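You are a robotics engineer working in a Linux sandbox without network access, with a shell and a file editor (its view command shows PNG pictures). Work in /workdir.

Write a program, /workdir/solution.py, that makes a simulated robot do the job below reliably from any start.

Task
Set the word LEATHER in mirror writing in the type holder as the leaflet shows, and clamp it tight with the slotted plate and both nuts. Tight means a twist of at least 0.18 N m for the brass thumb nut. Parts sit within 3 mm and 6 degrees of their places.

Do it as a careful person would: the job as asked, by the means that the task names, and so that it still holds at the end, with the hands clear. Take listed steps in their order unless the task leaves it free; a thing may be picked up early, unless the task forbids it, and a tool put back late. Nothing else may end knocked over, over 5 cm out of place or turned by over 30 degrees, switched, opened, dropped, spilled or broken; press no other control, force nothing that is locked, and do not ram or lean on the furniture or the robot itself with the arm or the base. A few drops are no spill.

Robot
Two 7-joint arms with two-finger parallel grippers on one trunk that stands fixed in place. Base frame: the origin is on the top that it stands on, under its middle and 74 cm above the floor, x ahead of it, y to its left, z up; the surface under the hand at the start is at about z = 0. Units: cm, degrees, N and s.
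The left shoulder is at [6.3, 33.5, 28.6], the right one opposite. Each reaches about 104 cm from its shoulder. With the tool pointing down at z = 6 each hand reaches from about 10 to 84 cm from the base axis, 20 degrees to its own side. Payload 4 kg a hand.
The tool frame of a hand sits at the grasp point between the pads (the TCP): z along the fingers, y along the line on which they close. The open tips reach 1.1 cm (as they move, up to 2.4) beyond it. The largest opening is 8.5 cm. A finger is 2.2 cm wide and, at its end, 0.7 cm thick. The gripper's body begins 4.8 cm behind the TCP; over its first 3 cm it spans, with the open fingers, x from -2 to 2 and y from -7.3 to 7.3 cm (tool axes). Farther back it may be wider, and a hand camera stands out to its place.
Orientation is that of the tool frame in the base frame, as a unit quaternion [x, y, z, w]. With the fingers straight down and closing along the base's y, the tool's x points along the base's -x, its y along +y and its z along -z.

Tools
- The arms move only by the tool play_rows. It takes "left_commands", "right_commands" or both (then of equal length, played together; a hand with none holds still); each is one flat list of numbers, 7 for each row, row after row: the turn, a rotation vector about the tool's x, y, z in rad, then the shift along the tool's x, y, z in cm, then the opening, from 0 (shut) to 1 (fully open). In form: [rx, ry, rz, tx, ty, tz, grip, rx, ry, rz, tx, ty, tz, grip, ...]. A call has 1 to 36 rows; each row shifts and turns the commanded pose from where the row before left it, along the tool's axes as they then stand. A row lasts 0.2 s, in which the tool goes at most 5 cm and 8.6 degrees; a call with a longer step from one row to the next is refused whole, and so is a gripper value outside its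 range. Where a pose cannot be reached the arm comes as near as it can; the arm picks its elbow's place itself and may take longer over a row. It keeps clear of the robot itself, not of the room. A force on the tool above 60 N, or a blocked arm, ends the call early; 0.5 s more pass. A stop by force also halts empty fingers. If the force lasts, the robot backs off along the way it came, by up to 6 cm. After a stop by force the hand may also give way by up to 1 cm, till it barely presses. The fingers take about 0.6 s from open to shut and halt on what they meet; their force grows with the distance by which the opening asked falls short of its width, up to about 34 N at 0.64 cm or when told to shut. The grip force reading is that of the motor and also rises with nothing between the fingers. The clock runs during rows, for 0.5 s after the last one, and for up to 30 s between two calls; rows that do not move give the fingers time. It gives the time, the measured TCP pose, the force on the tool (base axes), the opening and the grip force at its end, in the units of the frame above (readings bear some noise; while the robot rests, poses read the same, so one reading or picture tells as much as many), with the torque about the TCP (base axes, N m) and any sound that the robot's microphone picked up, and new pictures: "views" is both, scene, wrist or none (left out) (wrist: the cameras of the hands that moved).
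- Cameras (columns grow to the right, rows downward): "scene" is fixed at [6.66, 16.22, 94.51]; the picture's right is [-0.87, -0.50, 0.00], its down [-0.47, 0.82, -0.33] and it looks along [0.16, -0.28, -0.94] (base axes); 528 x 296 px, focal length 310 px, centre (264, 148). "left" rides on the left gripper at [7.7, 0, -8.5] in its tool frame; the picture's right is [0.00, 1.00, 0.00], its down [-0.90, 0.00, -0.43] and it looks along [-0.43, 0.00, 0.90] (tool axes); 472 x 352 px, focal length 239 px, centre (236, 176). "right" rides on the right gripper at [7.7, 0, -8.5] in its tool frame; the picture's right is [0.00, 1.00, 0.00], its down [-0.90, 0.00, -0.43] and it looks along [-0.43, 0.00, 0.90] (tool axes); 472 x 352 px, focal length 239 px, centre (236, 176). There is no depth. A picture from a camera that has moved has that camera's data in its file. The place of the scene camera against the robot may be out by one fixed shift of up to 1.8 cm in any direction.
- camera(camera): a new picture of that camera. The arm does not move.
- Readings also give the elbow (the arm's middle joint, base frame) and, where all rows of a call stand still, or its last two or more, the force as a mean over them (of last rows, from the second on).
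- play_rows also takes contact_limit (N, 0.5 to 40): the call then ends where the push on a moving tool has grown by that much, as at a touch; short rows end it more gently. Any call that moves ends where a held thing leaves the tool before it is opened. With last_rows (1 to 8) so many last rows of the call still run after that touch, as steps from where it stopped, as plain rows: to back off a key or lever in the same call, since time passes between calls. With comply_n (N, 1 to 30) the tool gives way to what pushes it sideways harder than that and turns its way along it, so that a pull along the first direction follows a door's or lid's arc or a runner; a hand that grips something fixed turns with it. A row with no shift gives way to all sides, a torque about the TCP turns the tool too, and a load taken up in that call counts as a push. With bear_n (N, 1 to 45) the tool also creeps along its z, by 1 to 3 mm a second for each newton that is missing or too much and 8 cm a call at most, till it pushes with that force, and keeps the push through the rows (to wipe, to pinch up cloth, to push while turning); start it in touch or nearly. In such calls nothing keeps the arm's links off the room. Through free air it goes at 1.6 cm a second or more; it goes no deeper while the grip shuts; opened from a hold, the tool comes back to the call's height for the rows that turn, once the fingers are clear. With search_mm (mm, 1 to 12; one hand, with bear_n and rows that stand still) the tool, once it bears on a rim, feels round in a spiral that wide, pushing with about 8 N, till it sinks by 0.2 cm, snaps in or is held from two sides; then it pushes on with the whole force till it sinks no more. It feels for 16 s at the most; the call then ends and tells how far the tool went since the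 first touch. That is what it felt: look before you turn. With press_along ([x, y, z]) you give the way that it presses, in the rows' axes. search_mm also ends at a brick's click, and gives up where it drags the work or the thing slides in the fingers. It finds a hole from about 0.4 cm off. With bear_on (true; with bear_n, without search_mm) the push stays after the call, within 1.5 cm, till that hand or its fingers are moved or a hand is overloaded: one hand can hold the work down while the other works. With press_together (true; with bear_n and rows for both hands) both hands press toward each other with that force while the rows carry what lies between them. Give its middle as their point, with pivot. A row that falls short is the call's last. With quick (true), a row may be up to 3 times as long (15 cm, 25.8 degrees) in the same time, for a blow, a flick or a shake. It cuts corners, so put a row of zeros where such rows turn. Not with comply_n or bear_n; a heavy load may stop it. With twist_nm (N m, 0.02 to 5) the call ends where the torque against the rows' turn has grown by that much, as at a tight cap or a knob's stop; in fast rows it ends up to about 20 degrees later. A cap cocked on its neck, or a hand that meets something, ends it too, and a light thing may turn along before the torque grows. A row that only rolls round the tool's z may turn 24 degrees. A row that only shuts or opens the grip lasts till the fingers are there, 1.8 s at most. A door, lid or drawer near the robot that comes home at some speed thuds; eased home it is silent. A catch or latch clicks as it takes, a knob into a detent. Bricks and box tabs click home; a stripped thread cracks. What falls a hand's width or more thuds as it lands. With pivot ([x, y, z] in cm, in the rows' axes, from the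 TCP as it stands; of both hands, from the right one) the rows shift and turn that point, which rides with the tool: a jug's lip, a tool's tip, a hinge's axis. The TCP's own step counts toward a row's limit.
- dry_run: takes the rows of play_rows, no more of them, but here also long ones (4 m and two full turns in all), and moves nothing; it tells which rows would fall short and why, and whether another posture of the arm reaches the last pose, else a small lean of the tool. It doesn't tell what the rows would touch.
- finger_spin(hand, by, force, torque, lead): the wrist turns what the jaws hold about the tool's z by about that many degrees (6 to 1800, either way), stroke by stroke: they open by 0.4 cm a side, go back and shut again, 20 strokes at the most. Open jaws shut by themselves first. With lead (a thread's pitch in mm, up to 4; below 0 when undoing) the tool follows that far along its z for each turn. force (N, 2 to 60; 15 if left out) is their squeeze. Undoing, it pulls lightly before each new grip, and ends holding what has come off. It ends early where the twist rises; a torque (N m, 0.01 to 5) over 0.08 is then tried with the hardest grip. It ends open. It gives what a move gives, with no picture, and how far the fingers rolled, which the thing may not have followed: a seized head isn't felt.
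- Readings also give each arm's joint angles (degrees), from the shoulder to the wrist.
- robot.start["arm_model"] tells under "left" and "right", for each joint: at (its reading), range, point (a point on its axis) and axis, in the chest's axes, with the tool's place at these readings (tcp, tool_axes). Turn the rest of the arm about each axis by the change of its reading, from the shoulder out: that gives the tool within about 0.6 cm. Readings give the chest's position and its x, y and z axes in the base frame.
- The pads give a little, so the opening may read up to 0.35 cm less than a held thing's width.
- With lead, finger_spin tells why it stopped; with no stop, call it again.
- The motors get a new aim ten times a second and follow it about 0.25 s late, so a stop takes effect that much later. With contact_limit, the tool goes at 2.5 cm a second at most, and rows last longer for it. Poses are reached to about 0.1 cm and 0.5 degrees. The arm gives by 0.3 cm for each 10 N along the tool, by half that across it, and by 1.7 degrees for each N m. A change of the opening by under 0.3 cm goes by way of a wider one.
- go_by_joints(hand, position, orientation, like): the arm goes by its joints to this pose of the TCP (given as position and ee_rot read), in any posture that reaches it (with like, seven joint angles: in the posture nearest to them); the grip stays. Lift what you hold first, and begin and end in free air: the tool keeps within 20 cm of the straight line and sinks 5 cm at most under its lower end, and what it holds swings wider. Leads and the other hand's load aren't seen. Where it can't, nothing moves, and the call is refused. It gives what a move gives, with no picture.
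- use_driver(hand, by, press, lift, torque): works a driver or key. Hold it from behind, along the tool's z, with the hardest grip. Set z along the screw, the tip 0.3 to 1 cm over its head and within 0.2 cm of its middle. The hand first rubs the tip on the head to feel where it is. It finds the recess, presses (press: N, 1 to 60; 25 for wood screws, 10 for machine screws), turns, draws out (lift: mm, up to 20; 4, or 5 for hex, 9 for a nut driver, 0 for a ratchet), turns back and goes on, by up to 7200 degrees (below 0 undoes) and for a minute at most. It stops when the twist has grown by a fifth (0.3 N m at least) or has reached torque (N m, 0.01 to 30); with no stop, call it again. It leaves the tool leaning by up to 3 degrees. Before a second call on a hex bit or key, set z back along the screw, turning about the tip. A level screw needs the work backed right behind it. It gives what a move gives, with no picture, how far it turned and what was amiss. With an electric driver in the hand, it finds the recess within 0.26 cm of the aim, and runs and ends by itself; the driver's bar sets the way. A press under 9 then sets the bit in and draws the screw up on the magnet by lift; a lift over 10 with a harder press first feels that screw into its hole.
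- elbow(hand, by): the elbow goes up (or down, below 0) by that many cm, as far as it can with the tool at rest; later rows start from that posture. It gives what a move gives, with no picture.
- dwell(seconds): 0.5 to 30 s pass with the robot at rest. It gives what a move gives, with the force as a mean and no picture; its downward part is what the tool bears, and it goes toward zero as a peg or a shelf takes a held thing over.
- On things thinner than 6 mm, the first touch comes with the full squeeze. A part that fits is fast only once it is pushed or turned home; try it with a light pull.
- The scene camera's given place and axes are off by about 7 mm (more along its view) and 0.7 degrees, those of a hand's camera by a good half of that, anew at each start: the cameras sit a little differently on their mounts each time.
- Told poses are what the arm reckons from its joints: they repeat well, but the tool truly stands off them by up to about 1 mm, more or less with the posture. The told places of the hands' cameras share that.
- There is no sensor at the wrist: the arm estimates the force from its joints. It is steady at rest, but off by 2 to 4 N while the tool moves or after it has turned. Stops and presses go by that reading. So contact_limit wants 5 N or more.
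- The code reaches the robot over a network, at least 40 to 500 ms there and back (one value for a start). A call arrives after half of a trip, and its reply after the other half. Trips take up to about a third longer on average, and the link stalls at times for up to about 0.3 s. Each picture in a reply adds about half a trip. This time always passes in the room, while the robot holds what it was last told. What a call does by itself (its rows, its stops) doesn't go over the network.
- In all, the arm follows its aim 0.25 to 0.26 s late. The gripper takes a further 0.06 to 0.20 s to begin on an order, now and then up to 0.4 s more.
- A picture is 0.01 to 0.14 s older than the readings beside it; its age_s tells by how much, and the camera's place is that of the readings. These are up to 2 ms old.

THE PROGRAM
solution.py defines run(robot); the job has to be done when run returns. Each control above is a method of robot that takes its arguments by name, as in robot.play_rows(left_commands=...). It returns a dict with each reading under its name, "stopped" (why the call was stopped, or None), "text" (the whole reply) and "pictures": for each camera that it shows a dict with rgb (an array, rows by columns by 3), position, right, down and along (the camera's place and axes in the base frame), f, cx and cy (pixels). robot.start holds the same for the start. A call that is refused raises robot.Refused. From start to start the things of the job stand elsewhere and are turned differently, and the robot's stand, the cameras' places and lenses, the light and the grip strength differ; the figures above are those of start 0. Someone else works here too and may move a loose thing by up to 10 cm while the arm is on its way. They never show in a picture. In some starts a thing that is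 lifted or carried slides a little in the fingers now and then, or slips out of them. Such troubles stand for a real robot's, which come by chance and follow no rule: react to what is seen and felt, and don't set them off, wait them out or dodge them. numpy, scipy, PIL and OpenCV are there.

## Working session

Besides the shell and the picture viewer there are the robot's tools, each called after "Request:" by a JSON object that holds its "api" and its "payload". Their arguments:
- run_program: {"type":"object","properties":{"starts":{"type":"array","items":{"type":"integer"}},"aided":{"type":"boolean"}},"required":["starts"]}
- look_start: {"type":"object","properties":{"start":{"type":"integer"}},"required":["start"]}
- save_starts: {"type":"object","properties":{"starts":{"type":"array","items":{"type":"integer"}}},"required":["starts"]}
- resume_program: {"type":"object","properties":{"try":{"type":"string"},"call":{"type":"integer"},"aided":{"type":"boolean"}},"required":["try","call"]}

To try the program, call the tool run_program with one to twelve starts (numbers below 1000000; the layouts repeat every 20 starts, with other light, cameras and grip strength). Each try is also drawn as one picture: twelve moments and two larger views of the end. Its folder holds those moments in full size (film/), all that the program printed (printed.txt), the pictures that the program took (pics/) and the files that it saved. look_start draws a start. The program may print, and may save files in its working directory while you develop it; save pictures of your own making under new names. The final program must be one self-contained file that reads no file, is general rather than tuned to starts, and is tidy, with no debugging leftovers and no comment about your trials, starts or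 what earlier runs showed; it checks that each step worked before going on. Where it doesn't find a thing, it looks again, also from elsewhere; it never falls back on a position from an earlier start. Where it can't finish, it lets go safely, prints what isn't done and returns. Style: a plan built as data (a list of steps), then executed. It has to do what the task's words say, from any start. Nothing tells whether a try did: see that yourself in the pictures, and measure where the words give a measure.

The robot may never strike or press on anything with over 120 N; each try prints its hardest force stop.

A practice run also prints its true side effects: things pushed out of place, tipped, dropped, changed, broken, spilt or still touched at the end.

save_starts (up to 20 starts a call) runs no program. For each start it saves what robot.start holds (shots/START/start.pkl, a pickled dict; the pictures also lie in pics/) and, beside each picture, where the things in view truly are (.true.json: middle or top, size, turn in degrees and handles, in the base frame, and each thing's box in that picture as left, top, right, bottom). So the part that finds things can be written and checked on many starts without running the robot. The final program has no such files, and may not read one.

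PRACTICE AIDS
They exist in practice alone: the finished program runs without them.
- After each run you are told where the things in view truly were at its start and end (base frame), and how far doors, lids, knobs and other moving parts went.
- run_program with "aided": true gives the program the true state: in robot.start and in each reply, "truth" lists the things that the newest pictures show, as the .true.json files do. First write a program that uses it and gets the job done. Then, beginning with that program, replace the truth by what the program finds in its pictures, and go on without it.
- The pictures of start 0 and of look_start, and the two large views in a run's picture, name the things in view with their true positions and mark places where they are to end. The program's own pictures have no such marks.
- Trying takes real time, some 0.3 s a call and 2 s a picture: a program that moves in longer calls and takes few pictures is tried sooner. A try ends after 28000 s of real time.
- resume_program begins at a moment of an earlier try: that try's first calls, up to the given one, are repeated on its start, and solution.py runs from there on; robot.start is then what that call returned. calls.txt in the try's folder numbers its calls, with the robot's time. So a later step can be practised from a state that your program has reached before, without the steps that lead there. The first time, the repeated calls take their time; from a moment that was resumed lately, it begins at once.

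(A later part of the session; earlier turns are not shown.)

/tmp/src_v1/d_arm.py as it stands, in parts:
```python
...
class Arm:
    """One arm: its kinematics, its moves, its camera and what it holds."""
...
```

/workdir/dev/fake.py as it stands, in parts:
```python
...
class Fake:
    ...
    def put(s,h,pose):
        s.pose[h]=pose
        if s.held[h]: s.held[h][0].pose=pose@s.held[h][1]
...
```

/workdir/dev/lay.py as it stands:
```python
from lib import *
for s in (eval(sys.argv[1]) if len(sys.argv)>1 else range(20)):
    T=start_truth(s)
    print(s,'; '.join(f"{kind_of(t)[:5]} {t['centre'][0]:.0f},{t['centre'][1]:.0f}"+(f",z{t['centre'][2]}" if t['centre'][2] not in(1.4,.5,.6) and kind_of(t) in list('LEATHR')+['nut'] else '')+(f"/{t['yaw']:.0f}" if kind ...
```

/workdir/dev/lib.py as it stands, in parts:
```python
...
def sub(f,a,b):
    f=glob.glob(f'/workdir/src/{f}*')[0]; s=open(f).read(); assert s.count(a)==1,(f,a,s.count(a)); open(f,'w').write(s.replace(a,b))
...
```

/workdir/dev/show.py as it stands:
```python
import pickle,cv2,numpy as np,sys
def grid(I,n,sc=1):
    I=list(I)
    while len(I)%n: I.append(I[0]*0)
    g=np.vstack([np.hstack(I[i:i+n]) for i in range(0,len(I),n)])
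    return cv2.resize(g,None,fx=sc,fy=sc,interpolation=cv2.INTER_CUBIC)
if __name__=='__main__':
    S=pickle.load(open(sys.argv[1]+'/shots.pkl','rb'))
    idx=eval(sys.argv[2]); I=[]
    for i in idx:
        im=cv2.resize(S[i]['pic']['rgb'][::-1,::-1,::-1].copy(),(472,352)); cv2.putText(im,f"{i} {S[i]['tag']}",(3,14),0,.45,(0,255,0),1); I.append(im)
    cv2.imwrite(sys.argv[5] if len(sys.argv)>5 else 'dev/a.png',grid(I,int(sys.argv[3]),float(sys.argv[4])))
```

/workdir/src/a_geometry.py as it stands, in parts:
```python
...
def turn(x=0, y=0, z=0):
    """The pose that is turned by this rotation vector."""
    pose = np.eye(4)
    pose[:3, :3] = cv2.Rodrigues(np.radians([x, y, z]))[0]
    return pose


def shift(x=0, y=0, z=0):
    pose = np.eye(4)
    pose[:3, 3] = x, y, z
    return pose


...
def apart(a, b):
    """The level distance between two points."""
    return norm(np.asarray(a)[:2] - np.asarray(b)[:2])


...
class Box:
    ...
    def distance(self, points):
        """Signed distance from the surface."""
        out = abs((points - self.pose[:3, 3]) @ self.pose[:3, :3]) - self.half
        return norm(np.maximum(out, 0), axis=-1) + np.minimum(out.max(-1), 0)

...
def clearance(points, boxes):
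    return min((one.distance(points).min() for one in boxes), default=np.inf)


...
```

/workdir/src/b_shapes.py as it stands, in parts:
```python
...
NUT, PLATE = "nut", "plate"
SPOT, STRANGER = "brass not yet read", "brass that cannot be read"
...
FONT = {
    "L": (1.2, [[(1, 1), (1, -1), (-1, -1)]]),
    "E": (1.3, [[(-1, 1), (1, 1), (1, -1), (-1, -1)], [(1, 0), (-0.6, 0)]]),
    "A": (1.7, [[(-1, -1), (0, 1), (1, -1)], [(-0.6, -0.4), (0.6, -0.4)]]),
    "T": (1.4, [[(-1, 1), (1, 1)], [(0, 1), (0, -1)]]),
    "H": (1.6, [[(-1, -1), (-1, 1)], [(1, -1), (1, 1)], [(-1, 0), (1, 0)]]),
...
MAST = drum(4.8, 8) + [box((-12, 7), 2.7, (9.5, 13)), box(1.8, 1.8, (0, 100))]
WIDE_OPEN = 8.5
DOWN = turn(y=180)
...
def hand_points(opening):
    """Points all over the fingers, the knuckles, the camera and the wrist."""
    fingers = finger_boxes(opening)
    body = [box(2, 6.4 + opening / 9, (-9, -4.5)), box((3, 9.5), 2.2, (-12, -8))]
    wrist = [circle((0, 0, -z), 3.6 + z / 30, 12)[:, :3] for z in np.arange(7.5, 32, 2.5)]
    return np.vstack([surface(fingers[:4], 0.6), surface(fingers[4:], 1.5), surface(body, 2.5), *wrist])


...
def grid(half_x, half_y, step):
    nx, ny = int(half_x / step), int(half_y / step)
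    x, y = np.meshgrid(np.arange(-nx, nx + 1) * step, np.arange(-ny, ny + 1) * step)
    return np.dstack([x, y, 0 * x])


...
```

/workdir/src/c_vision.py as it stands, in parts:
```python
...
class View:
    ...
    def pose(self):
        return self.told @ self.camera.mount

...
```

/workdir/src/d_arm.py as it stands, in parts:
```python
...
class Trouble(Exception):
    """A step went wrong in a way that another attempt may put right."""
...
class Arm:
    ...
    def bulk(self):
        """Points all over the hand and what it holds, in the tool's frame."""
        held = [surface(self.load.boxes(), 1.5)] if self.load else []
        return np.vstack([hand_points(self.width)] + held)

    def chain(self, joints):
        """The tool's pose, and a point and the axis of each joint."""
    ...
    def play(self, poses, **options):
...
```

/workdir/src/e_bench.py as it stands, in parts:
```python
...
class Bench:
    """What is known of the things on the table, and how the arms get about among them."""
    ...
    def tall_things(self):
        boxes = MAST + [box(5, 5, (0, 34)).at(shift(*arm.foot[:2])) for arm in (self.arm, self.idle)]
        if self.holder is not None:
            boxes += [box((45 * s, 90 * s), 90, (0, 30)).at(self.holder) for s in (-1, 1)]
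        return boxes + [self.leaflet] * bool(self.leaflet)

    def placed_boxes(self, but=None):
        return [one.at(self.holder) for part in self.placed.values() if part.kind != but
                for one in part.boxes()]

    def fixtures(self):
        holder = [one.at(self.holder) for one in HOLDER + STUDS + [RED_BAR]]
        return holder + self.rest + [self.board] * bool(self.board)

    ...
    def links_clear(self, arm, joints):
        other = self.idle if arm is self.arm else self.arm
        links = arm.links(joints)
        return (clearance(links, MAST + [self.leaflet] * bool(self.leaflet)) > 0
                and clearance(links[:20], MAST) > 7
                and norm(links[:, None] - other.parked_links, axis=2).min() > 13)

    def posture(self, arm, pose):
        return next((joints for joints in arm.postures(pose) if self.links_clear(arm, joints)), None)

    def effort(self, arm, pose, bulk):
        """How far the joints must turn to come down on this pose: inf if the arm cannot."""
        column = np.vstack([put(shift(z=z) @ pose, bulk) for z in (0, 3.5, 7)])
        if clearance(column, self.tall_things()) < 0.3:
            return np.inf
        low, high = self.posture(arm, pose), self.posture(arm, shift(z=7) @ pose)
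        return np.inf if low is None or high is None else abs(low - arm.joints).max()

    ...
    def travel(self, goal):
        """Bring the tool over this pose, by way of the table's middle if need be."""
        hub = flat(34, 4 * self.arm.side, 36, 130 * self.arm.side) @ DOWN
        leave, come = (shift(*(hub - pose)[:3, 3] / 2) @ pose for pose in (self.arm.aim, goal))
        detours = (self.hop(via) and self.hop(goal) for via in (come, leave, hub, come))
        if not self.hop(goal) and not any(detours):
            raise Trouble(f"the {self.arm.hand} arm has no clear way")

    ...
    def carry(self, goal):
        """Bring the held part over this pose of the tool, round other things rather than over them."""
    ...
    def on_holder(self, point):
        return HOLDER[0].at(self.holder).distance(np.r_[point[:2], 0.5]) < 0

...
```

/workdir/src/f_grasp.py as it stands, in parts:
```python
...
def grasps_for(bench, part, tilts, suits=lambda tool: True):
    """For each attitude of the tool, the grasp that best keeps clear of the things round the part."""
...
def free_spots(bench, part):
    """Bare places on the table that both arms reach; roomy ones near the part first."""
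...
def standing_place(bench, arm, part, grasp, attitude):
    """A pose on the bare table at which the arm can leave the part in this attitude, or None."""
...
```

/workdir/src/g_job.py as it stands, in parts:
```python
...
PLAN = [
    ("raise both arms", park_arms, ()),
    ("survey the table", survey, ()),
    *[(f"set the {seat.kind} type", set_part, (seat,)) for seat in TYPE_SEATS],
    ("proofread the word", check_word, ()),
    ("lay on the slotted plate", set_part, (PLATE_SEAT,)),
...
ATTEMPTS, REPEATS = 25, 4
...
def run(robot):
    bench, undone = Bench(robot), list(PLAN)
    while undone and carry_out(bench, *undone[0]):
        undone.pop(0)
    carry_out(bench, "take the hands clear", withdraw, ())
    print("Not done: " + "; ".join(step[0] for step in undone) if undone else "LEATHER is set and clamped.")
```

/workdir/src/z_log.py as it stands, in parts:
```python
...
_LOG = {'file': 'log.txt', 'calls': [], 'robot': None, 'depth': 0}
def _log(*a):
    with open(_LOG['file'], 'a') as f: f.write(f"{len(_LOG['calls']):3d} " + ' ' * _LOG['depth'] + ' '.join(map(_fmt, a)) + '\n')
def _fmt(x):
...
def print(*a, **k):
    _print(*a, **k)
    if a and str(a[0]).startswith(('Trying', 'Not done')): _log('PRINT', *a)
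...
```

```bash
cd /workdir/dev; python lay.py "[3]"; grep -E "stock" /tmp/fake3.txt | tail -1; python - <<'EOF'
from lib import sub
sub('e_','''        stops = put(self.holder, grid(24, 20, 4).reshape(-1, 3))''','''        stops = put(self.holder @ shift(y=5), grid(24, 16, 4).reshape(-1, 3))''')
sub('e_','(room > 7) &','(room > 8) &')
sub('e_','''        things = self.fixtures() + [part.boxes()[0] for part in self.loose] + self.placed_boxes()
        harm = sum((one.distance(ways + (0, 0, 1.5)) < 3).mean(0) for one in things)
        length = norm(ways[-1] - ways[0], axis=2)
        _, onward = dijkstra(5 + length * (1 + 3 * harm + length / 80), indices=1,
                             return_predecessors=True)''','''        length, risk = norm(ways[-1] - ways[0], axis=2), 1
        for harm, boxes in ((2, self.fixtures()), (4, [part.boxes()[0] for part in self.loose]),
                            (8, self.placed_boxes())):
            over = np.any([one.distance(ways + (0, 0, 1.5)) < 3 for one in boxes + MAST[:1]], axis=0)
            risk += harm * over.mean(0)
        _, onward = dijkstra(6 + length * (risk + length / 80), indices=1, return_predecessors=True)''')
sub('g_','''    (bench.carry if arm.load else bench.travel)(tool)''','''    if arm.load and arm.load.kind != PLATE:
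        bench.carry(tool)
    else:
        bench.travel(tool)''')
sub('f_','''        attitudes += [(1.5, DOWN)] if part.kind == NUT else [(5, turn(y=90)), (5, turn(y=-90))]
''','''        sides = [(5, pose) for s in (-1, 1) for pose in (turn(y=90 * s), turn(x=98 * s))]
        attitudes += [(1.5, DOWN)] if part.kind == NUT else sides
''')
sub('z_',"    if isinstance(x, float)","    if isinstance(x, np.ndarray): return str(x.round(1).tolist())\n    if isinstance(x, float)")
EOF
sed -i 's/def tr(s,goal,detour=True)/def tr(s,goal)/' t18.py; cat > t18.py <<'EOF'
import fake,lib
from lib import *
old=Bench.travel
def tr(s,goal):
    try: return old(s,goal)
    except Trouble:
        a=s.arm; print(a.hand,lib._fmt(a.aim),lib._fmt(goal),a.joints)
        for h in(0,7,13,20,30): print(h,s.posture(a,shift(z=h)@goal),clearance(put(shift(z=h)@goal,a.bulk()),s.tall_things()))
        for q in np.linspace(a.joints,s.posture(a,goal),12): print(lib._fmt(a.chain(q)[0]),clearance(put(a.chain(q)[0],a.bulk()),s.tall_things()),s.links_clear(a,q))
        raise SystemExit
Bench.travel=tr
f=fake.Fake(7); lib._LOG.update(file='/tmp/fake7.txt',calls=[]); lib.run(f)
EOF
python t18.py
```

```text
3 L 28,-14/95; E 23,-5/87; A 49,-9/-174; T 37,18/-108; H 49,15/-5; E 34,14/-3; R 18,4/16; plate 37,26/-16; nut 31,-19; nut 15,-7; leafl 62,2/-90; type  42,4; plate 37,26/-106; white 34,44/0
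124 stock [?<37.07 18.34 0.00 y0.0> ?<48.81 15.34 0.00 y0.0> ?<49.05 -8.31 0.00 y0.0> plate<37.28 25.86 1.04 y164.0> E<33.77 13.53 -0.19 y-2.1> V<38.80 0.10 0.56 y-90.1> R<17.98 4.38 -0.27 y16.3> M<44.25 6.71 0.51 y-90.1> nut<15.10 -7.28 0.05 y-0.0> nut<30.62 -19.06 0.05 y-0.0> E<23.09 -5.12 -0.08 y87.0> ?<11.75 -0.22 0.00 y0.0>]
right <16.57 -8.62 29.04 y104.0v> <-0.87 -13.23 22.07 y104.0v> [ 66.3   -4.11   0.   113.77   0.    70.34  37.71]
0 [108.78  -7.23   0.   130.65   0.    56.58  -4.77] 1.6827248278583873
7 [108.78 -12.3    0.   120.25   0.    72.05  -4.77] 1.6827248278583873
13 [108.78 -14.18   0.   110.36   0.    83.82  -4.77] 1.6827248278583873
20 [108.78 -14.14   0.    97.59  -0.    96.55  -4.77] 1.6827248278583873
30 None 1.6827248278583873
<16.57 -8.62 29.03 y104.0v> 9.771062364404461 True
<14.75 -8.38 28.38 y104.0v> 8.34609982949385 True
<12.94 -8.29 27.72 y104.0v> 6.709313101071335 True
<11.16 -8.34 27.07 y104.0v> 4.928742701604315 True
<9.42 -8.53 26.43 y104.0v> 3.1851536765851245 True
<7.72 -8.86 25.78 y104.0v> 1.4899718553362724 True
<6.09 -9.31 25.15 y104.0v> -0.14588856627325897 True
<4.52 -9.88 24.52 y104.0v> -0.6017089467916794 True
<3.03 -10.57 23.90 y104.0v> -0.4454130205540292 True
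<1.64 -11.37 23.28 y104.0v> -0.18363845999632322 True
<0.33 -12.26 22.67 y104.0v> 0.7066987477879898 True
<-0.87 -13.23 22.07 y104.0v> 1.6835765680157688 True
```

```bash
cd /workdir/dev; python - <<'EOF'
from lib import sub
sub('e_','''        self.overviews, self.last_views, self.taken_from = [], [], None
''','''        self.overviews, self.last_views, self.barred, self.taken_from = [], [], [], None
''')
sub('e_','''        if clearance(column, self.tall_things()) < 0.3:
            return np.inf
''','''        barred = any(abs(pose - other)[:3, 3].max() < 1 and abs(pose - other)[:3, :3].max() < 0.15
                     for other in self.barred)
        if barred or clearance(column, self.tall_things()) < 0.4:
            return np.inf
''')
sub('e_','''            raise Trouble(f"the {self.arm.hand} arm has no clear way")''','''            self.barred.append(goal)
            raise Trouble(f"the {self.arm.hand} arm has no clear way")''')
sub('g_','''        raise Trouble(f"the fingers met something beside the {part.kind}")''','''        bench.barred.append(tool)
        raise Trouble(f"the fingers met something beside the {part.kind}")''')
sub('g_','''        raise Trouble(f"the fingers did not close on the {part.kind}")''','''        bench.barred.append(tool)
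        raise Trouble(f"the fingers did not close on the {part.kind}")''')
sub('f_','''    raise Trouble(f"there is no way''','''    bench.barred.clear()
    raise Trouble(f"there is no way''')
sub('e_','''                poses = [pose for pose in poses if self.effort(arm, pose, hand_points(WIDE_OPEN)) < 250]''','''                poses = [pose for pose in poses if pose[0, 3] > 2
                         and self.effort(arm, pose, hand_points(WIDE_OPEN)) < 250]''')
sub('g_','ATTEMPTS, REPEATS = 25, 4','ATTEMPTS, REPEATS = 25, 5')
EOF
cat > inject.py <<'EOF'


# ---- dev only: let parts fall on purpose
_rng = np.random.default_rng()
_state = {'n': 0, 'plate': 0, 'nut': 0}
_swing = Arm.swing
def _swing2(self, goal, joints):
    b = _LOG['bench']
    if self.load and not self.load.rough:
        k = self.load.kind; over = b.on_holder(goal[:3, 3])
        p = {PLATE: .8 if not _state['plate'] else .2, NUT: .35 if over and _state['nut'] < 2 else .05}.get(k, (.33 if over else .08) * (_state['n'] < 4))
        if _rng.random() < p:
            _state[k if k in _state else 'n'] += 1
            share = _rng.uniform(.1, 1) if k == PLATE or not over else max(.3, 1 - _rng.uniform(0, 6) / apart(goal[:3, 3], self.aim[:3, 3]))
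            q = self.joints + (joints - self.joints) * share
            mid = shift(z=0 if over else 2.5) @ self.chain(q)[0]; way = (goal - self.aim)[:3, 3]; way = way / (norm(way) + 1e-6) * _rng.uniform(0, .7)
            _swing(self, shift(*-way) @ mid, q)
            load, self.load, self.opening = self.load, None, self.width + 1
            self.play([shift(*way * i) @ self.aim for i in (1, 2, 3)]); _log('INJECT drop', k, self.aim)
            self.load, self.opening = load, 0
            self.play([self.aim])
    return _swing(self, goal, joints)
Arm.swing = _swing2
PLAN[:] = [s for s in PLAN if s[1] not in (tighten, check_clamp)]
_spin = Arm.spin
Arm.spin = lambda s, by, torque: _spin(s, 180, torque)
_LOG['limit'] = 900
EOF
(python fake.py "[7,17]" > /tmp/o1.txt 2>&1 &  python fake.py "[18,3]" "[('drop',1),('drop',4),('drop',7),('move',2)]" > /tmp/o2.txt 2>&1; wait); cat /tmp/o1.txt /tmp/o2.txt | grep -v '^  '; grep route /tmp/fake17.txt | cut -c1-170
```

```text
== 7
Trying to start the left nut: no nut is to be seen
Trying to start the left nut: no nut is to be seen
Trying to start the left nut: no nut is to be seen
Trying to start the left nut: no nut is to be seen
Trying to start the left nut: no nut is to be seen
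Not done: start the left nut; tighten the left nut; tighten the right nut; try the left nut again; see that both nuts are down; proofread the clamped word
sim 871 real 37 calls 393 pics 128 grabs 9 hits 1
== 17
LEATHER is set and clamped.
sim 1018 real 31 calls 421 pics 107 grabs 12 hits 1
== 18
Trying to set the L type: the L slipped out of the fingers
Trying to set the E type: the E slipped out of the fingers
Trying to set the E type: there is no way to take hold of the E
Trying to set the E type: there is no way to take hold of the E
Trying to set the E type: there is no way to take hold of the E
Trying to set the E type: there is no way to take hold of the E
Trying to set the E type: there is no way to take hold of the E
Not done: set the E type; set the A type; set the T type; set the H type; set the E type; set the R type; proofread the word; lay on the slotted plate; start the right nut; start the left nut; tighten the left nut; tighten the right nut; try the left nut again; see that both nuts are down; proofread the clamped word
sim 374 real 33 calls 198 pics 67 grabs 5 hits 0
== 3
Trying to set the L type: the L slipped out of the fingers
Trying to set the L type: the L is no longer where it was
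Trying to set the E type: the E slipped out of the fingers
Trying to set the A type: the A slipped out of the fingers
Trying to set the E type: no E is to be seen
LEATHER is set and clamped.
sim 1439 real 48 calls 620 pics 171 grabs 18 hits 2
 33  route  [13.1, -2.3, 5.6] [28.0, -9.5, 3.6] -> [[17.0, -15.5, 0.0]] (0.1s)
 54  route  [27.4, -9.8, 5.6] [20.0, 0.9, 5.2] -> [] (0.1s)
 80  route  [32.3, 20.8, 5.6] [20.0, 2.1, 5.2] -> [] (0.1s)
106  route  [20.8, -24.4, 5.6] [20.0, 3.4, 5.2] -> [[25.0, 4.5, 0.0]] (0.1s)
146  route  [7.1, 10.6, 5.6] [20.0, 5.1, 5.2] -> [[17.0, 8.5, 0.0]] (0.1s)
173  route  [40.6, -15.7, 5.6] [20.0, 6.6, 5.2] -> [[37.0, 0.6, 0.0], [21.0, 8.5, 0.0]] (0.1s)
202  route  [28.5, 28.5, 5.6] [20.0, 8.2, 5.2] -> [[32.9, 24.5, 0.0]] (0.1s)
230  route  [33.6, -9.7, 5.6] [20.0, 9.6, 5.2] -> [[33.0, 0.5, 0.0], [21.0, 12.5, 0.0]] (0.1s)
293  route  [30.2, -14.8, 4.7] [20.0, -4.1, 6.1] -> [] (0.1s)
319  route  [9.0, -14.1, 4.7] [36.0, -21.5, 2.7] -> [] (0.1s)
340  route  [35.9, -21.5, 4.7] [20.0, 13.1, 6.1] -> [[29.0, -11.5, 0.0], [25.0, -3.5, 0.0], [25.0, 12.5, 0.0]] (0.1s)
```

```bash
cd /workdir/dev; grep -v -E "settled|holder" /tmp/fake7.txt | awk '$1>=295 && $1<=325' | cut -c1-250; echo; grep -v -E "settled|holder" /tmp/fake18.txt | grep -B6 -m1 "no way" | cut -c1-190;  grep -E "find_board|stock" /tmp/fake17.txt | cut -c1-600; grep -v -E "settled|holder" /tmp/fake3.txt | grep -E "EVENT|stock|no E" | cut -c1-420 | tail -7
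```

```text
301 examine  nut<20.01 -4.12 3.37 y-75.0> -> nut<20.00 -4.11 3.18 y-75.0> (0.2s)
301 in_seat  Seat(nut 8.60) [V298 V300] -> nut<8.59 -0.01 3.18 y-0.0> (0.1s)
301 STEP start the left nut t 591
301 examine  nut<3.62 -10.57 0.02 y-0.0> -> None (0.7s)
309 stock [V<28.82 0.08 0.49 y-89.9> M<34.18 6.68 0.47 y-90.1> ?<4.04 -10.19 0.00 y0.0>]
309 examine  ?<4.04 -10.19 0.00 y0.0> -> None (0.7s)
315 stock [V<28.82 0.08 0.49 y-89.9> M<34.18 6.68 0.47 y-90.1> ?<4.07 -10.44 0.00 y0.0>]
315 examine  ?<4.07 -10.44 0.00 y0.0> -> None (0.8s)
316 PRINT Trying to start the left nut: no nut is to be seen
320 examine  ?<28.82 0.08 0.49 y-89.9> -> V<28.81 0.10 0.53 y-90.0> (0.5s)

131 > pick  E<23.54 -11.26 2.70 y-97.5v> Grasp(<0.00 -1.42 -0.46 y90.0 t35.0> w1.3 o2.0 c3.08)
138 > set_down  <35.30 -18.50 1.27 y52.5 t98.0>
138  route  [25.0, -11.4, 5.2] [35.5, -18.7, 2.7] -> [] (0.1s)
141  play_rows {'contact_limit': 6} [35.5, -18.7, 2.7] [0.0, 0.0, 0.0] 1.31 [the force on the tool changed]
157  fit_fallen [V148 V150 V152 V154 V156] [34.4, -17.8, 1.1] [E A T H E R plate nut nut] -> E<35.36 -18.54 1.31 y-127.5 t98.0> (0.5s)
157 examine  E<35.30 -18.50 1.27 y52.5 t98.0> -> E<35.36 -18.54 1.31 y-127.5 t98.0> (1.5s)
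157  TROUBLE plan_move there is no way to take hold of the E
 20 find_board V15 [20.0, 4.5, 0.0] -> Box<31.50 5.71 0.50 y90.0>[11.2  5.   0.5] (0.2s)
 20 stock [?<32.71 21.21 0.00 y0.0> ?<33.25 -9.92 0.00 y0.0> ?<9.10 -13.59 0.00 y0.0> ?<30.28 -14.39 0.00 y0.0> ?<40.18 -15.36 0.00 y0.0> ?<20.54 -24.48 0.00 y0.0> plate<17.32 22.31 1.22 y9.1 t0.2> ?<28.25 28.90 0.00 y0.0> L<13.08 -2.32 -0.12 y32.0> V<28.81 0.09 0.55 y-89.8> M<34.21 6.69 0.56 y-90.1> T<7.31 10.76 -0.43 y-10.8>]
197  EVENT A<35.05 -21.29 0.85 y-145.1 t90.0>
205 stock [plate<37.28 25.86 1.04 y164.0> V<38.80 0.10 0.56 y-90.1> R<17.86 4.50 -0.27 y16.5> nut<15.12 -7.30 0.05 y-0.0> nut<30.60 -19.07 0.05 y-0.0> M<44.23 6.73 0.48 y-90.1> T<37.09 18.59 -0.31 y-107.9> H<49.06 15.41 -0.23 y175.2> L<21.32 11.96 0.01 y134.5>]
213 stock [plate<37.28 25.86 1.04 y164.0> V<38.80 0.10 0.56 y-90.1> R<17.86 4.50 -0.27 y16.5> nut<15.12 -7.30 0.05 y-0.0> nut<30.60 -19.07 0.05 y-0.0> M<44.23 6.73 0.48 y-90.1> T<37.09 18.59 -0.31 y-107.9> H<49.06 15.41 -0.23 y175.2> L<21.32 11.96 0.01 y134.5> ?<33.93 -21.80 0.00 y0.0>]
368 stock [plate<37.28 25.86 1.04 y164.0> V<38.80 0.10 0.56 y-90.1> R<17.86 4.50 -0.27 y16.5> nut<15.12 -7.30 0.05 y-0.0> nut<30.60 -19.12 0.05 y-0.0> M<44.23 6.73 0.48 y-90.1> L<21.21 11.79 0.01 y131.2>]
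374 stock [plate<37.28 25.86 1.04 y164.0> V<38.80 0.10 0.56 y-90.1> R<17.86 4.50 -0.27 y16.5> nut<15.12 -7.30 0.05 y-0.0> nut<30.60 -19.12 0.05 y-0.0> M<44.23 6.73 0.48 y-90.1> L<21.21 11.79 0.01 y131.2>]
375 PRINT Trying to set the E type: no E is to be seen
474 stock [M<44.18 6.70 0.53 y-89.9> V<38.57 -0.07 0.28 y-90.0> nut<30.61 -19.09 0.02 y-0.0> ?<15.38 -6.95 0.00 y0.0> plate<37.28 25.86 1.03 y164.0>]
```

```bash
cd /workdir/dev; python - <<'EOF'
from lib import sub
sub('e_','''        for lift, arm in product((0, 6, 12), (self.arm, self.idle)):''','''        for spare, lift, arm in product(([], SPARE_VIEWS), (0, 6), (self.arm, self.idle)):''')
sub('e_','''                poses = [above @ shift(-x, -y) for x, y in offsets]
                poses = [pose for pose in poses if pose[0, 3] > 2
                         and self.effort(arm, pose, hand_points(WIDE_OPEN)) < 250]''','''                poses = [above @ shift(-x, -y) for x, y in offsets + spare]
                poses = [pose for pose in poses if pose[0, 3] > 2
                         and self.effort(arm, pose, hand_points(WIDE_OPEN)) < 250][:len(offsets)]''')
sub('e_','FREE_HEIGHT = 5.2','SPARE_VIEWS = [(7, 6), (7, -6), (-5, 7), (-5, -7), (5, 14), (5, -14)]\nFREE_HEIGHT = 5.2')
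sub('e_','''                   part.kind == SPOT and kind != PLATE)''','''                   part.kind == SPOT and kind != PLATE, part.seen_from > 1 and kind in FONT)''')
sub('e_','((2, self.fixtures()), (4, [','((5, self.fixtures()), (5, [')
sub('e_','(8, self.placed_boxes())','(10, self.placed_boxes())')
EOF
cat > t18.py <<'EOF'
import fake,lib
from lib import *
old=lib.plan_move
def pm(b,part,seat):
    try: return old(b,part,seat)
    except Trouble:
        print(lib._fmt(b.loose))
        for g in grasps_for(b,part,(0,35,-35,55,-55)): print(lib._fmt(g),lib._fmt(part.pose@g.tool),b.effort(b.arm,part.pose@g.tool,hand_points(g.opening)),[lib._fmt(standing_place(b,b.arm,part,g,a)) for a in(turn(),part.pose)])
        print(free_spots(b,part))
        raise SystemExit
lib.plan_move=pm
f=fake.Fake(18,[('drop',1),('drop',4),('drop',7),('move',2)]); lib._LOG.update(file='/tmp/fake18.txt',calls=[]); lib.run(f)
EOF
(python fake.py "[7]" > /tmp/o1.txt 2>&1 & python t18.py; wait); cat /tmp/o1.txt
```

```text
Trying to set the L type: the L slipped out of the fingers
Trying to set the E type: the E slipped out of the fingers
[plate<25.39 23.40 1.35 y163.0> ?<18.21 35.02 0.00 y0.0> V<28.80 0.08 0.55 y-89.9> M<34.33 6.74 0.42 y-90.0> nut<11.97 -11.98 0.05 y-0.0> R<6.60 7.74 -0.18 y-37.9> A<33.79 -11.20 -0.16 y-173.3> L<25.83 -5.59 0.04 y-178.0> ?<25.71 -7.48 0.00 y0.0> H<26.07 -17.00 -0.13 y49.9> T<21.94 -14.60 -0.18 y165.9> nut<27.68 -26.72 0.06 y-0.0> nut<20.01 -24.02 0.05 y-0.0> E<35.36 -18.54 1.31 y-127.5 t98.0> nut<34.61 -25.40 0.05 y-0.0>]
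Grasp(<0.00 1.78 1.65 y0.0 t90.0> w1.3 o2.9 c0.61) <33.87 -17.39 2.84 y142.5 t8.0v> 128.59126359121453 ['None', 'None']
Grasp(<-0.00 1.96 0.23 y90.0 t55.0> w1.3 o2.9 c1.35) <34.97 -18.24 3.22 y142.5 t27.0v> 211.3127257319444 ['None', 'None']
Grasp(<0.00 1.96 3.27 y-90.0 t55.0v> w1.3 o2.9 c1.92) <32.58 -16.40 2.80 y142.5 t43.0v> 71.28052976225229 ['None', 'None']
Grasp(<-0.00 1.62 -0.18 y90.0 t35.0> w1.3 o2.9 c1.79) <35.33 -18.51 2.94 y142.5 t47.0v> 218.57593205621407 ['None', 'None']
Grasp(<0.00 1.78 1.65 y0.0 t90.0> w1.3 o2.9 c0.61) <33.87 -17.39 2.84 y-37.5 t8.0v> 51.40188331396655 ['None', 'None']
Grasp(<-0.00 1.96 2.87 y90.0 t55.0v> w1.3 o2.9 c1.38) <32.89 -16.64 2.85 y-37.5 t43.0v> inf ['None', 'None']
Grasp(<0.00 1.96 0.23 y-90.0 t55.0> w1.3 o2.9 c1.35) <34.97 -18.24 3.22 y-37.5 t27.0v> 31.309626071288932 ['None', 'None']
Grasp(<-0.00 2.42 2.78 y90.0 t35.0v> w1.3 o2.9 c3.10) <32.91 -16.66 3.32 y-37.5 t63.0v> inf ['None', 'None']
Grasp(<0.00 1.62 -0.18 y-90.0 t35.0> w1.3 o2.9 c1.79) <35.33 -18.51 2.94 y-37.5 t47.0v> 38.573460114400575 ['None', 'None']
[]
== 7
LEATHER is set and clamped.
sim 1001 real 31 calls 412 pics 108 grabs 11 hits 1
```

```bash
cd /workdir; ls; wc -l src/*; cat src/a_geometry.py src/b_shapes.py
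```

```text
dev
pics
runs
shots
solution.py
src
start0
  151 src/a_geometry.py
  137 src/b_shapes.py
  431 src/c_vision.py
  169 src/d_arm.py
  397 src/e_bench.py
  157 src/f_grasp.py
  275 src/g_job.py
   82 src/z_log.py
 1799 total
"""Set LEATHER in mirror writing in the type holder; clamp it with the plate and both nuts.

Units are cm and degrees. A pose is a 4 x 4 matrix. The holder's frame has X along the word
toward its first letter, Y away from the red bar and Z up; a type that is set has the same axes.
"""
from collections import Counter
from contextlib import suppress
from copy import copy
from dataclasses import dataclass
from functools import cached_property, lru_cache
from itertools import combinations, product
from operator import itemgetter

import cv2
import numpy as np
from numpy.linalg import inv, norm
from scipy.sparse.csgraph import dijkstra
from scipy.spatial.transform import Rotation


# ------------------------------------------------------------------------------- geometry

def turn(x=0, y=0, z=0):
    """The pose that is turned by this rotation vector."""
    pose = np.eye(4)
    pose[:3, :3] = cv2.Rodrigues(np.radians([x, y, z]))[0]
    return pose


def shift(x=0, y=0, z=0):
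    pose = np.eye(4)
    pose[:3, 3] = x, y, z
    return pose


def nudge(six):
    return shift(*six[:3]) @ turn(*six[3:6])


def flat(x, y, z=0, yaw=0):
    return shift(x, y, z) @ turn(z=yaw)


def angles(pose):
    return Rotation.from_matrix(pose[:3, :3]).as_rotvec(degrees=True)


def wrap(angle, period=360):
    return (angle + period / 2) % period - period / 2


def heading(pose):
    return np.degrees(np.arctan2(pose[1, 0], pose[0, 0]))


def lean(pose):
    return np.degrees(np.arccos(np.clip(pose[2, 2], -1, 1)))


def put(pose, points):
    """Points given in the pose's frame, in the frame that the pose is given in."""
    return np.asarray(points, float) @ pose[:3, :3].T + pose[:3, 3]


def apart(a, b):
    """The level distance between two points."""
    return norm(np.asarray(a)[:2] - np.asarray(b)[:2])


SIGNS = np.array(list(product((-1, 1), repeat=3)), float)


@dataclass
class Box:
    pose: np.ndarray
    half: np.ndarray

    def at(self, pose):
        return Box(pose @ self.pose, self.half)

    def corners(self, margin=0.0):
        return put(self.pose, SIGNS * (self.half + margin))

    def distance(self, points):
        """Signed distance from the surface."""
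        out = abs((points - self.pose[:3, 3]) @ self.pose[:3, :3]) - self.half
        return norm(np.maximum(out, 0), axis=-1) + np.minimum(out.max(-1), 0)

    def entry(self, eye, points, margin=0.0):
        """Where the rays from the eye enter the box: 1 at the points, inf where they miss."""
        back = inv(self.pose)
        start = put(back, eye)
        rays = put(back, points) - start + 1e-9
        a, b = (-self.half - margin - start) / rays, (self.half + margin - start) / rays
        near, far = np.minimum(a, b).max(-1), np.maximum(a, b).min(-1)
        return np.where((near < far) & (far > 0), near, np.inf)


def box(x, y, z):
    """A box from its span along each axis; a single number spans both sides of zero."""
    spans = np.array([s if np.ndim(s) else (-s, s) for s in (x, y, z)], float)
    return Box(shift(*spans.mean(1)), abs(spans[:, 1] - spans[:, 0]) / 2)


def drum(radius, height):
    """An upright twelve-sided prism, as boxes."""
    return [box(radius, 0.27 * radius, (0, height)).at(turn(z=a)) for a in range(0, 180, 30)]


def surface(boxes, spacing):
    """Points all over the boxes."""
    points = []
    for one in boxes:
        counts = np.ceil(2 * one.half / spacing).astype(int) + 1
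        lattice = np.array(list(product(*[np.linspace(-1, 1, n) for n in counts])))
        points.append(put(one.pose, lattice[abs(lattice).max(1) == 1] * one.half))
    return np.vstack(points)


def clearance(points, boxes):
    return min((one.distance(points).min() for one in boxes), default=np.inf)


def line(a, b, spacing=0.3):
    """Points along a straight edge, each followed by the edge's direction."""
    a, b = np.array(a, float), np.array(b, float)
    length = norm(b - a)
    count = int(np.clip(length / spacing, 2, 30))
    share = (np.arange(count) + 1) / (count + 1)
    return np.c_[a + share[:, None] * (b - a), np.tile((b - a) / length, (count, 1))]


def circle(centre, radius, count):
    a = np.arange(count) * 2 * np.pi / count
    return np.c_[centre + radius * np.c_[np.cos(a), np.sin(a), 0 * a], -np.sin(a), np.cos(a), 0 * a]


def silhouette(boxes, eye, spacing=0.3):
    """Edge points on the outline that the boxes together show to the eye."""
    edges = []
    for one in boxes:
        local, corners = put(inv(one.pose), eye), one.corners()
        for i, j in combinations(range(8), 2):
            shared = SIGNS[i] == SIGNS[j]
            if shared.sum() == 2 and (local * SIGNS[i] > one.half)[shared].sum() == 1:
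                edge = line(corners[i], corners[j], spacing)
                for other in boxes:
                    if other is not one:
                        edge = edge[np.isinf(other.entry(eye, edge[:, :3], 0.03))]
                edges.append(edge)
    return np.vstack(edges)


# --------------------------------------------------------------------------------- shapes

WORD = "LEATHER"
NUT, PLATE = "nut", "plate"
SPOT, STRANGER = "brass not yet read", "brass that cannot be read"

# For each letter: the width of its type, and its mirrored strokes on a square from -1 to 1.
FONT = {
    "L": (1.2, [[(1, 1), (1, -1), (-1, -1)]]),
    "E": (1.3, [[(-1, 1), (1, 1), (1, -1), (-1, -1)], [(1, 0), (-0.6, 0)]]),
    "A": (1.7, [[(-1, -1), (0, 1), (1, -1)], [(-0.6, -0.4), (0.6, -0.4)]]),
    "T": (1.4, [[(-1, 1), (1, 1)], [(0, 1), (0, -1)]]),
    "H": (1.6, [[(-1, -1), (-1, 1)], [(1, -1), (1, 1)], [(-1, 0), (1, 0)]]),
    "R": (1.5, [[(1, -1), (1, 1), (-0.5, 1), (-1, 0.7), (-1, 0.35), (-0.5, 0.04), (1, 0.04)],
                [(0.1, 0.04), (-1, -1)]]),
    "M": (2.0, [[(-1, -1), (-1, 1), (0, -0.4), (1, 1), (1, -1)]]),
    "V": (1.8, [[(-1, 1), (0, -1), (1, 1)]]),
}
PERIOD = {**dict.fromkeys(FONT, 360), "H": 180, PLATE: 180, NUT: 15}
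TYPE_HEIGHT, RELIEF = 2.8, 0.15
NUT_RADIUS, NUT_HEIGHT, NUT_BORE = 1.245, 1.1, 0.315
PLATE_HEIGHT, PLATE_BORE, SLOT = 0.5, 0.37, (5.2, 0.99)

HOLDER_HEIGHT, POCKET_FLOOR, POCKET_END = 2.23, 1.6, 5.14
STUD_X, STUD_HEIGHT = 8.6, 3.8
HOLDER = [box(10.5, 2.4, (0, HOLDER_HEIGHT)), box(12.7, 1.2, (0, 0.4))]
RED_BAR = box(5, (-3.6, -2.4), (0, 1.5))
STUDS = [box(0.3, 0.3, (0, STUD_HEIGHT)).at(shift(x)) for x in (STUD_X, -STUD_X)]
BOARD = box(11.2, 5, (0, 1))
PLATE_REST = [box(7.5, 2.6, (0, 0.5))] + [box((5.5 * s, 7.5 * s), 2.7, (0, 1.8)) for s in (-1, 1)]
MAST = drum(4.8, 8) + [box((-12, 7), 2.7, (9.5, 13)), box(1.8, 1.8, (0, 100))]

WIDE_OPEN = 8.5
DOWN = turn(y=180)
CAMERA = shift(7.69, 0, -8.48) @ turn(z=90) @ turn(x=-25.5)


@lru_cache(None)
def solids(kind):
    """A part as boxes in its own frame, which lies in the middle of its underside."""
    if kind == PLATE:
        return [box(10, 2, (0, PLATE_HEIGHT))]
    if kind == NUT:
        return drum(NUT_RADIUS, NUT_HEIGHT)
    if kind in (SPOT, STRANGER):
        return [box(1.4, 1.4, (0, TYPE_HEIGHT))]
    half = FONT[kind][0] / 2
    return [box(half, 0.9, (0.6, 2.7)), box(half, 1.2, (0, 0.6))]


@dataclass(eq=False)
class Part:
    """A loose thing. A rough one is known by its outline alone, so its letter is a guess."""
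    kind: str
    pose: np.ndarray
    seen_from: float = np.inf
    rough: bool = False

    @property
    def middle(self):
        return put(self.pose, solids(self.kind)[0].pose[:3, 3])

    @property
    def fallen(self):
        return self.kind != PLATE and lean(self.pose) > 12

    def boxes(self):
        return [one.at(self.pose) for one in solids(self.kind)]

    def corners(self):
        return np.vstack([one.corners() for one in self.boxes()])


def tips(opening):
    """How far the finger tips reach beyond the TCP."""
    return np.sqrt(5.68 ** 2 - (opening / 2 - 0.544) ** 2) - 3.2


def finger_boxes(opening):
    tip, inner = tips(opening), opening / 2
    layers = [(1.1, 0.75, 0, 3.8), (0.8, 1.35, 0.3, 3.8), (1.9, 1.45, 3.5, 7), (1.4, 3.3, 4.0, 7)]
    return [box(half, (side * inner, side * (inner + thick)), (tip - high, tip - low))
            for half, thick, low, high in layers for side in (-1, 1)]


@lru_cache(None)
def hand_points(opening):
    """Points all over the fingers, the knuckles, the camera and the wrist."""
    fingers = finger_boxes(opening)
    body = [box(2, 6.4 + opening / 9, (-9, -4.5)), box((3, 9.5), 2.2, (-12, -8))]
    wrist = [circle((0, 0, -z), 3.6 + z / 30, 12)[:, :3] for z in np.arange(7.5, 32, 2.5)]
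    return np.vstack([surface(fingers[:4], 0.6), surface(fingers[4:], 1.5), surface(body, 2.5), *wrist])


def holder_outline(eye):
    body, bar = silhouette(HOLDER, eye), silhouette([RED_BAR], eye)
    return np.vstack([body[RED_BAR.entry(eye, body[:, :3], 0.1) > 1],
                      bar[HOLDER[0].entry(eye, bar[:, :3], -0.02) > 1]])


def plate_outline(eye):
    (x, y), z = SLOT, PLATE_HEIGHT
    edges = [silhouette(solids(PLATE), eye)]
    for s in (-1, 1):
        edges += [line((-x, s * y, z), (x, s * y, z)), line((s * x, -y, z), (s * x, y, z), 0.15),
                  circle((s * STUD_X, 0, z), PLATE_BORE, 16)]
    return np.vstack(edges)


def nut_outline(eye):
    low = circle((0, 0, 0), NUT_RADIUS, 36)
    facing = low[:, :2] @ eye[:2] > 1.5 * NUT_RADIUS ** 2
    low[~facing, 2] = NUT_HEIGHT
    return np.vstack([low, circle((0, 0, NUT_HEIGHT), NUT_BORE, 20)])


def grid(half_x, half_y, step):
    nx, ny = int(half_x / step), int(half_y / step)
    x, y = np.meshgrid(np.arange(-nx, nx + 1) * step, np.arange(-ny, ny + 1) * step)
    return np.dstack([x, y, 0 * x])


def ink(kind, points, blur):
    """From 0 to 1: how bright the top of a type or nut is at these points."""
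    if kind == NUT:
        return 0.5 + 0.5 * np.tanh((norm(points, axis=-1) - NUT_BORE) / blur)
    width, strokes = FONT[kind]
    inside = []
    for stroke in strokes:
        knots = np.array(stroke) * (width / 2 - 0.243, 0.624)
        for a, b in zip(knots, knots[1:]):
            way, off = (b - a) / norm(b - a), points[..., :2] - (a + b) / 2
            inside.append(np.minimum(norm(b - a) / 2 + 0.125 - abs(off @ way),
                                     0.133 - abs(off @ (way[1], -way[0]))))
    return 0.5 + 0.5 * np.tanh(np.max(inside, axis=0) / blur)
```

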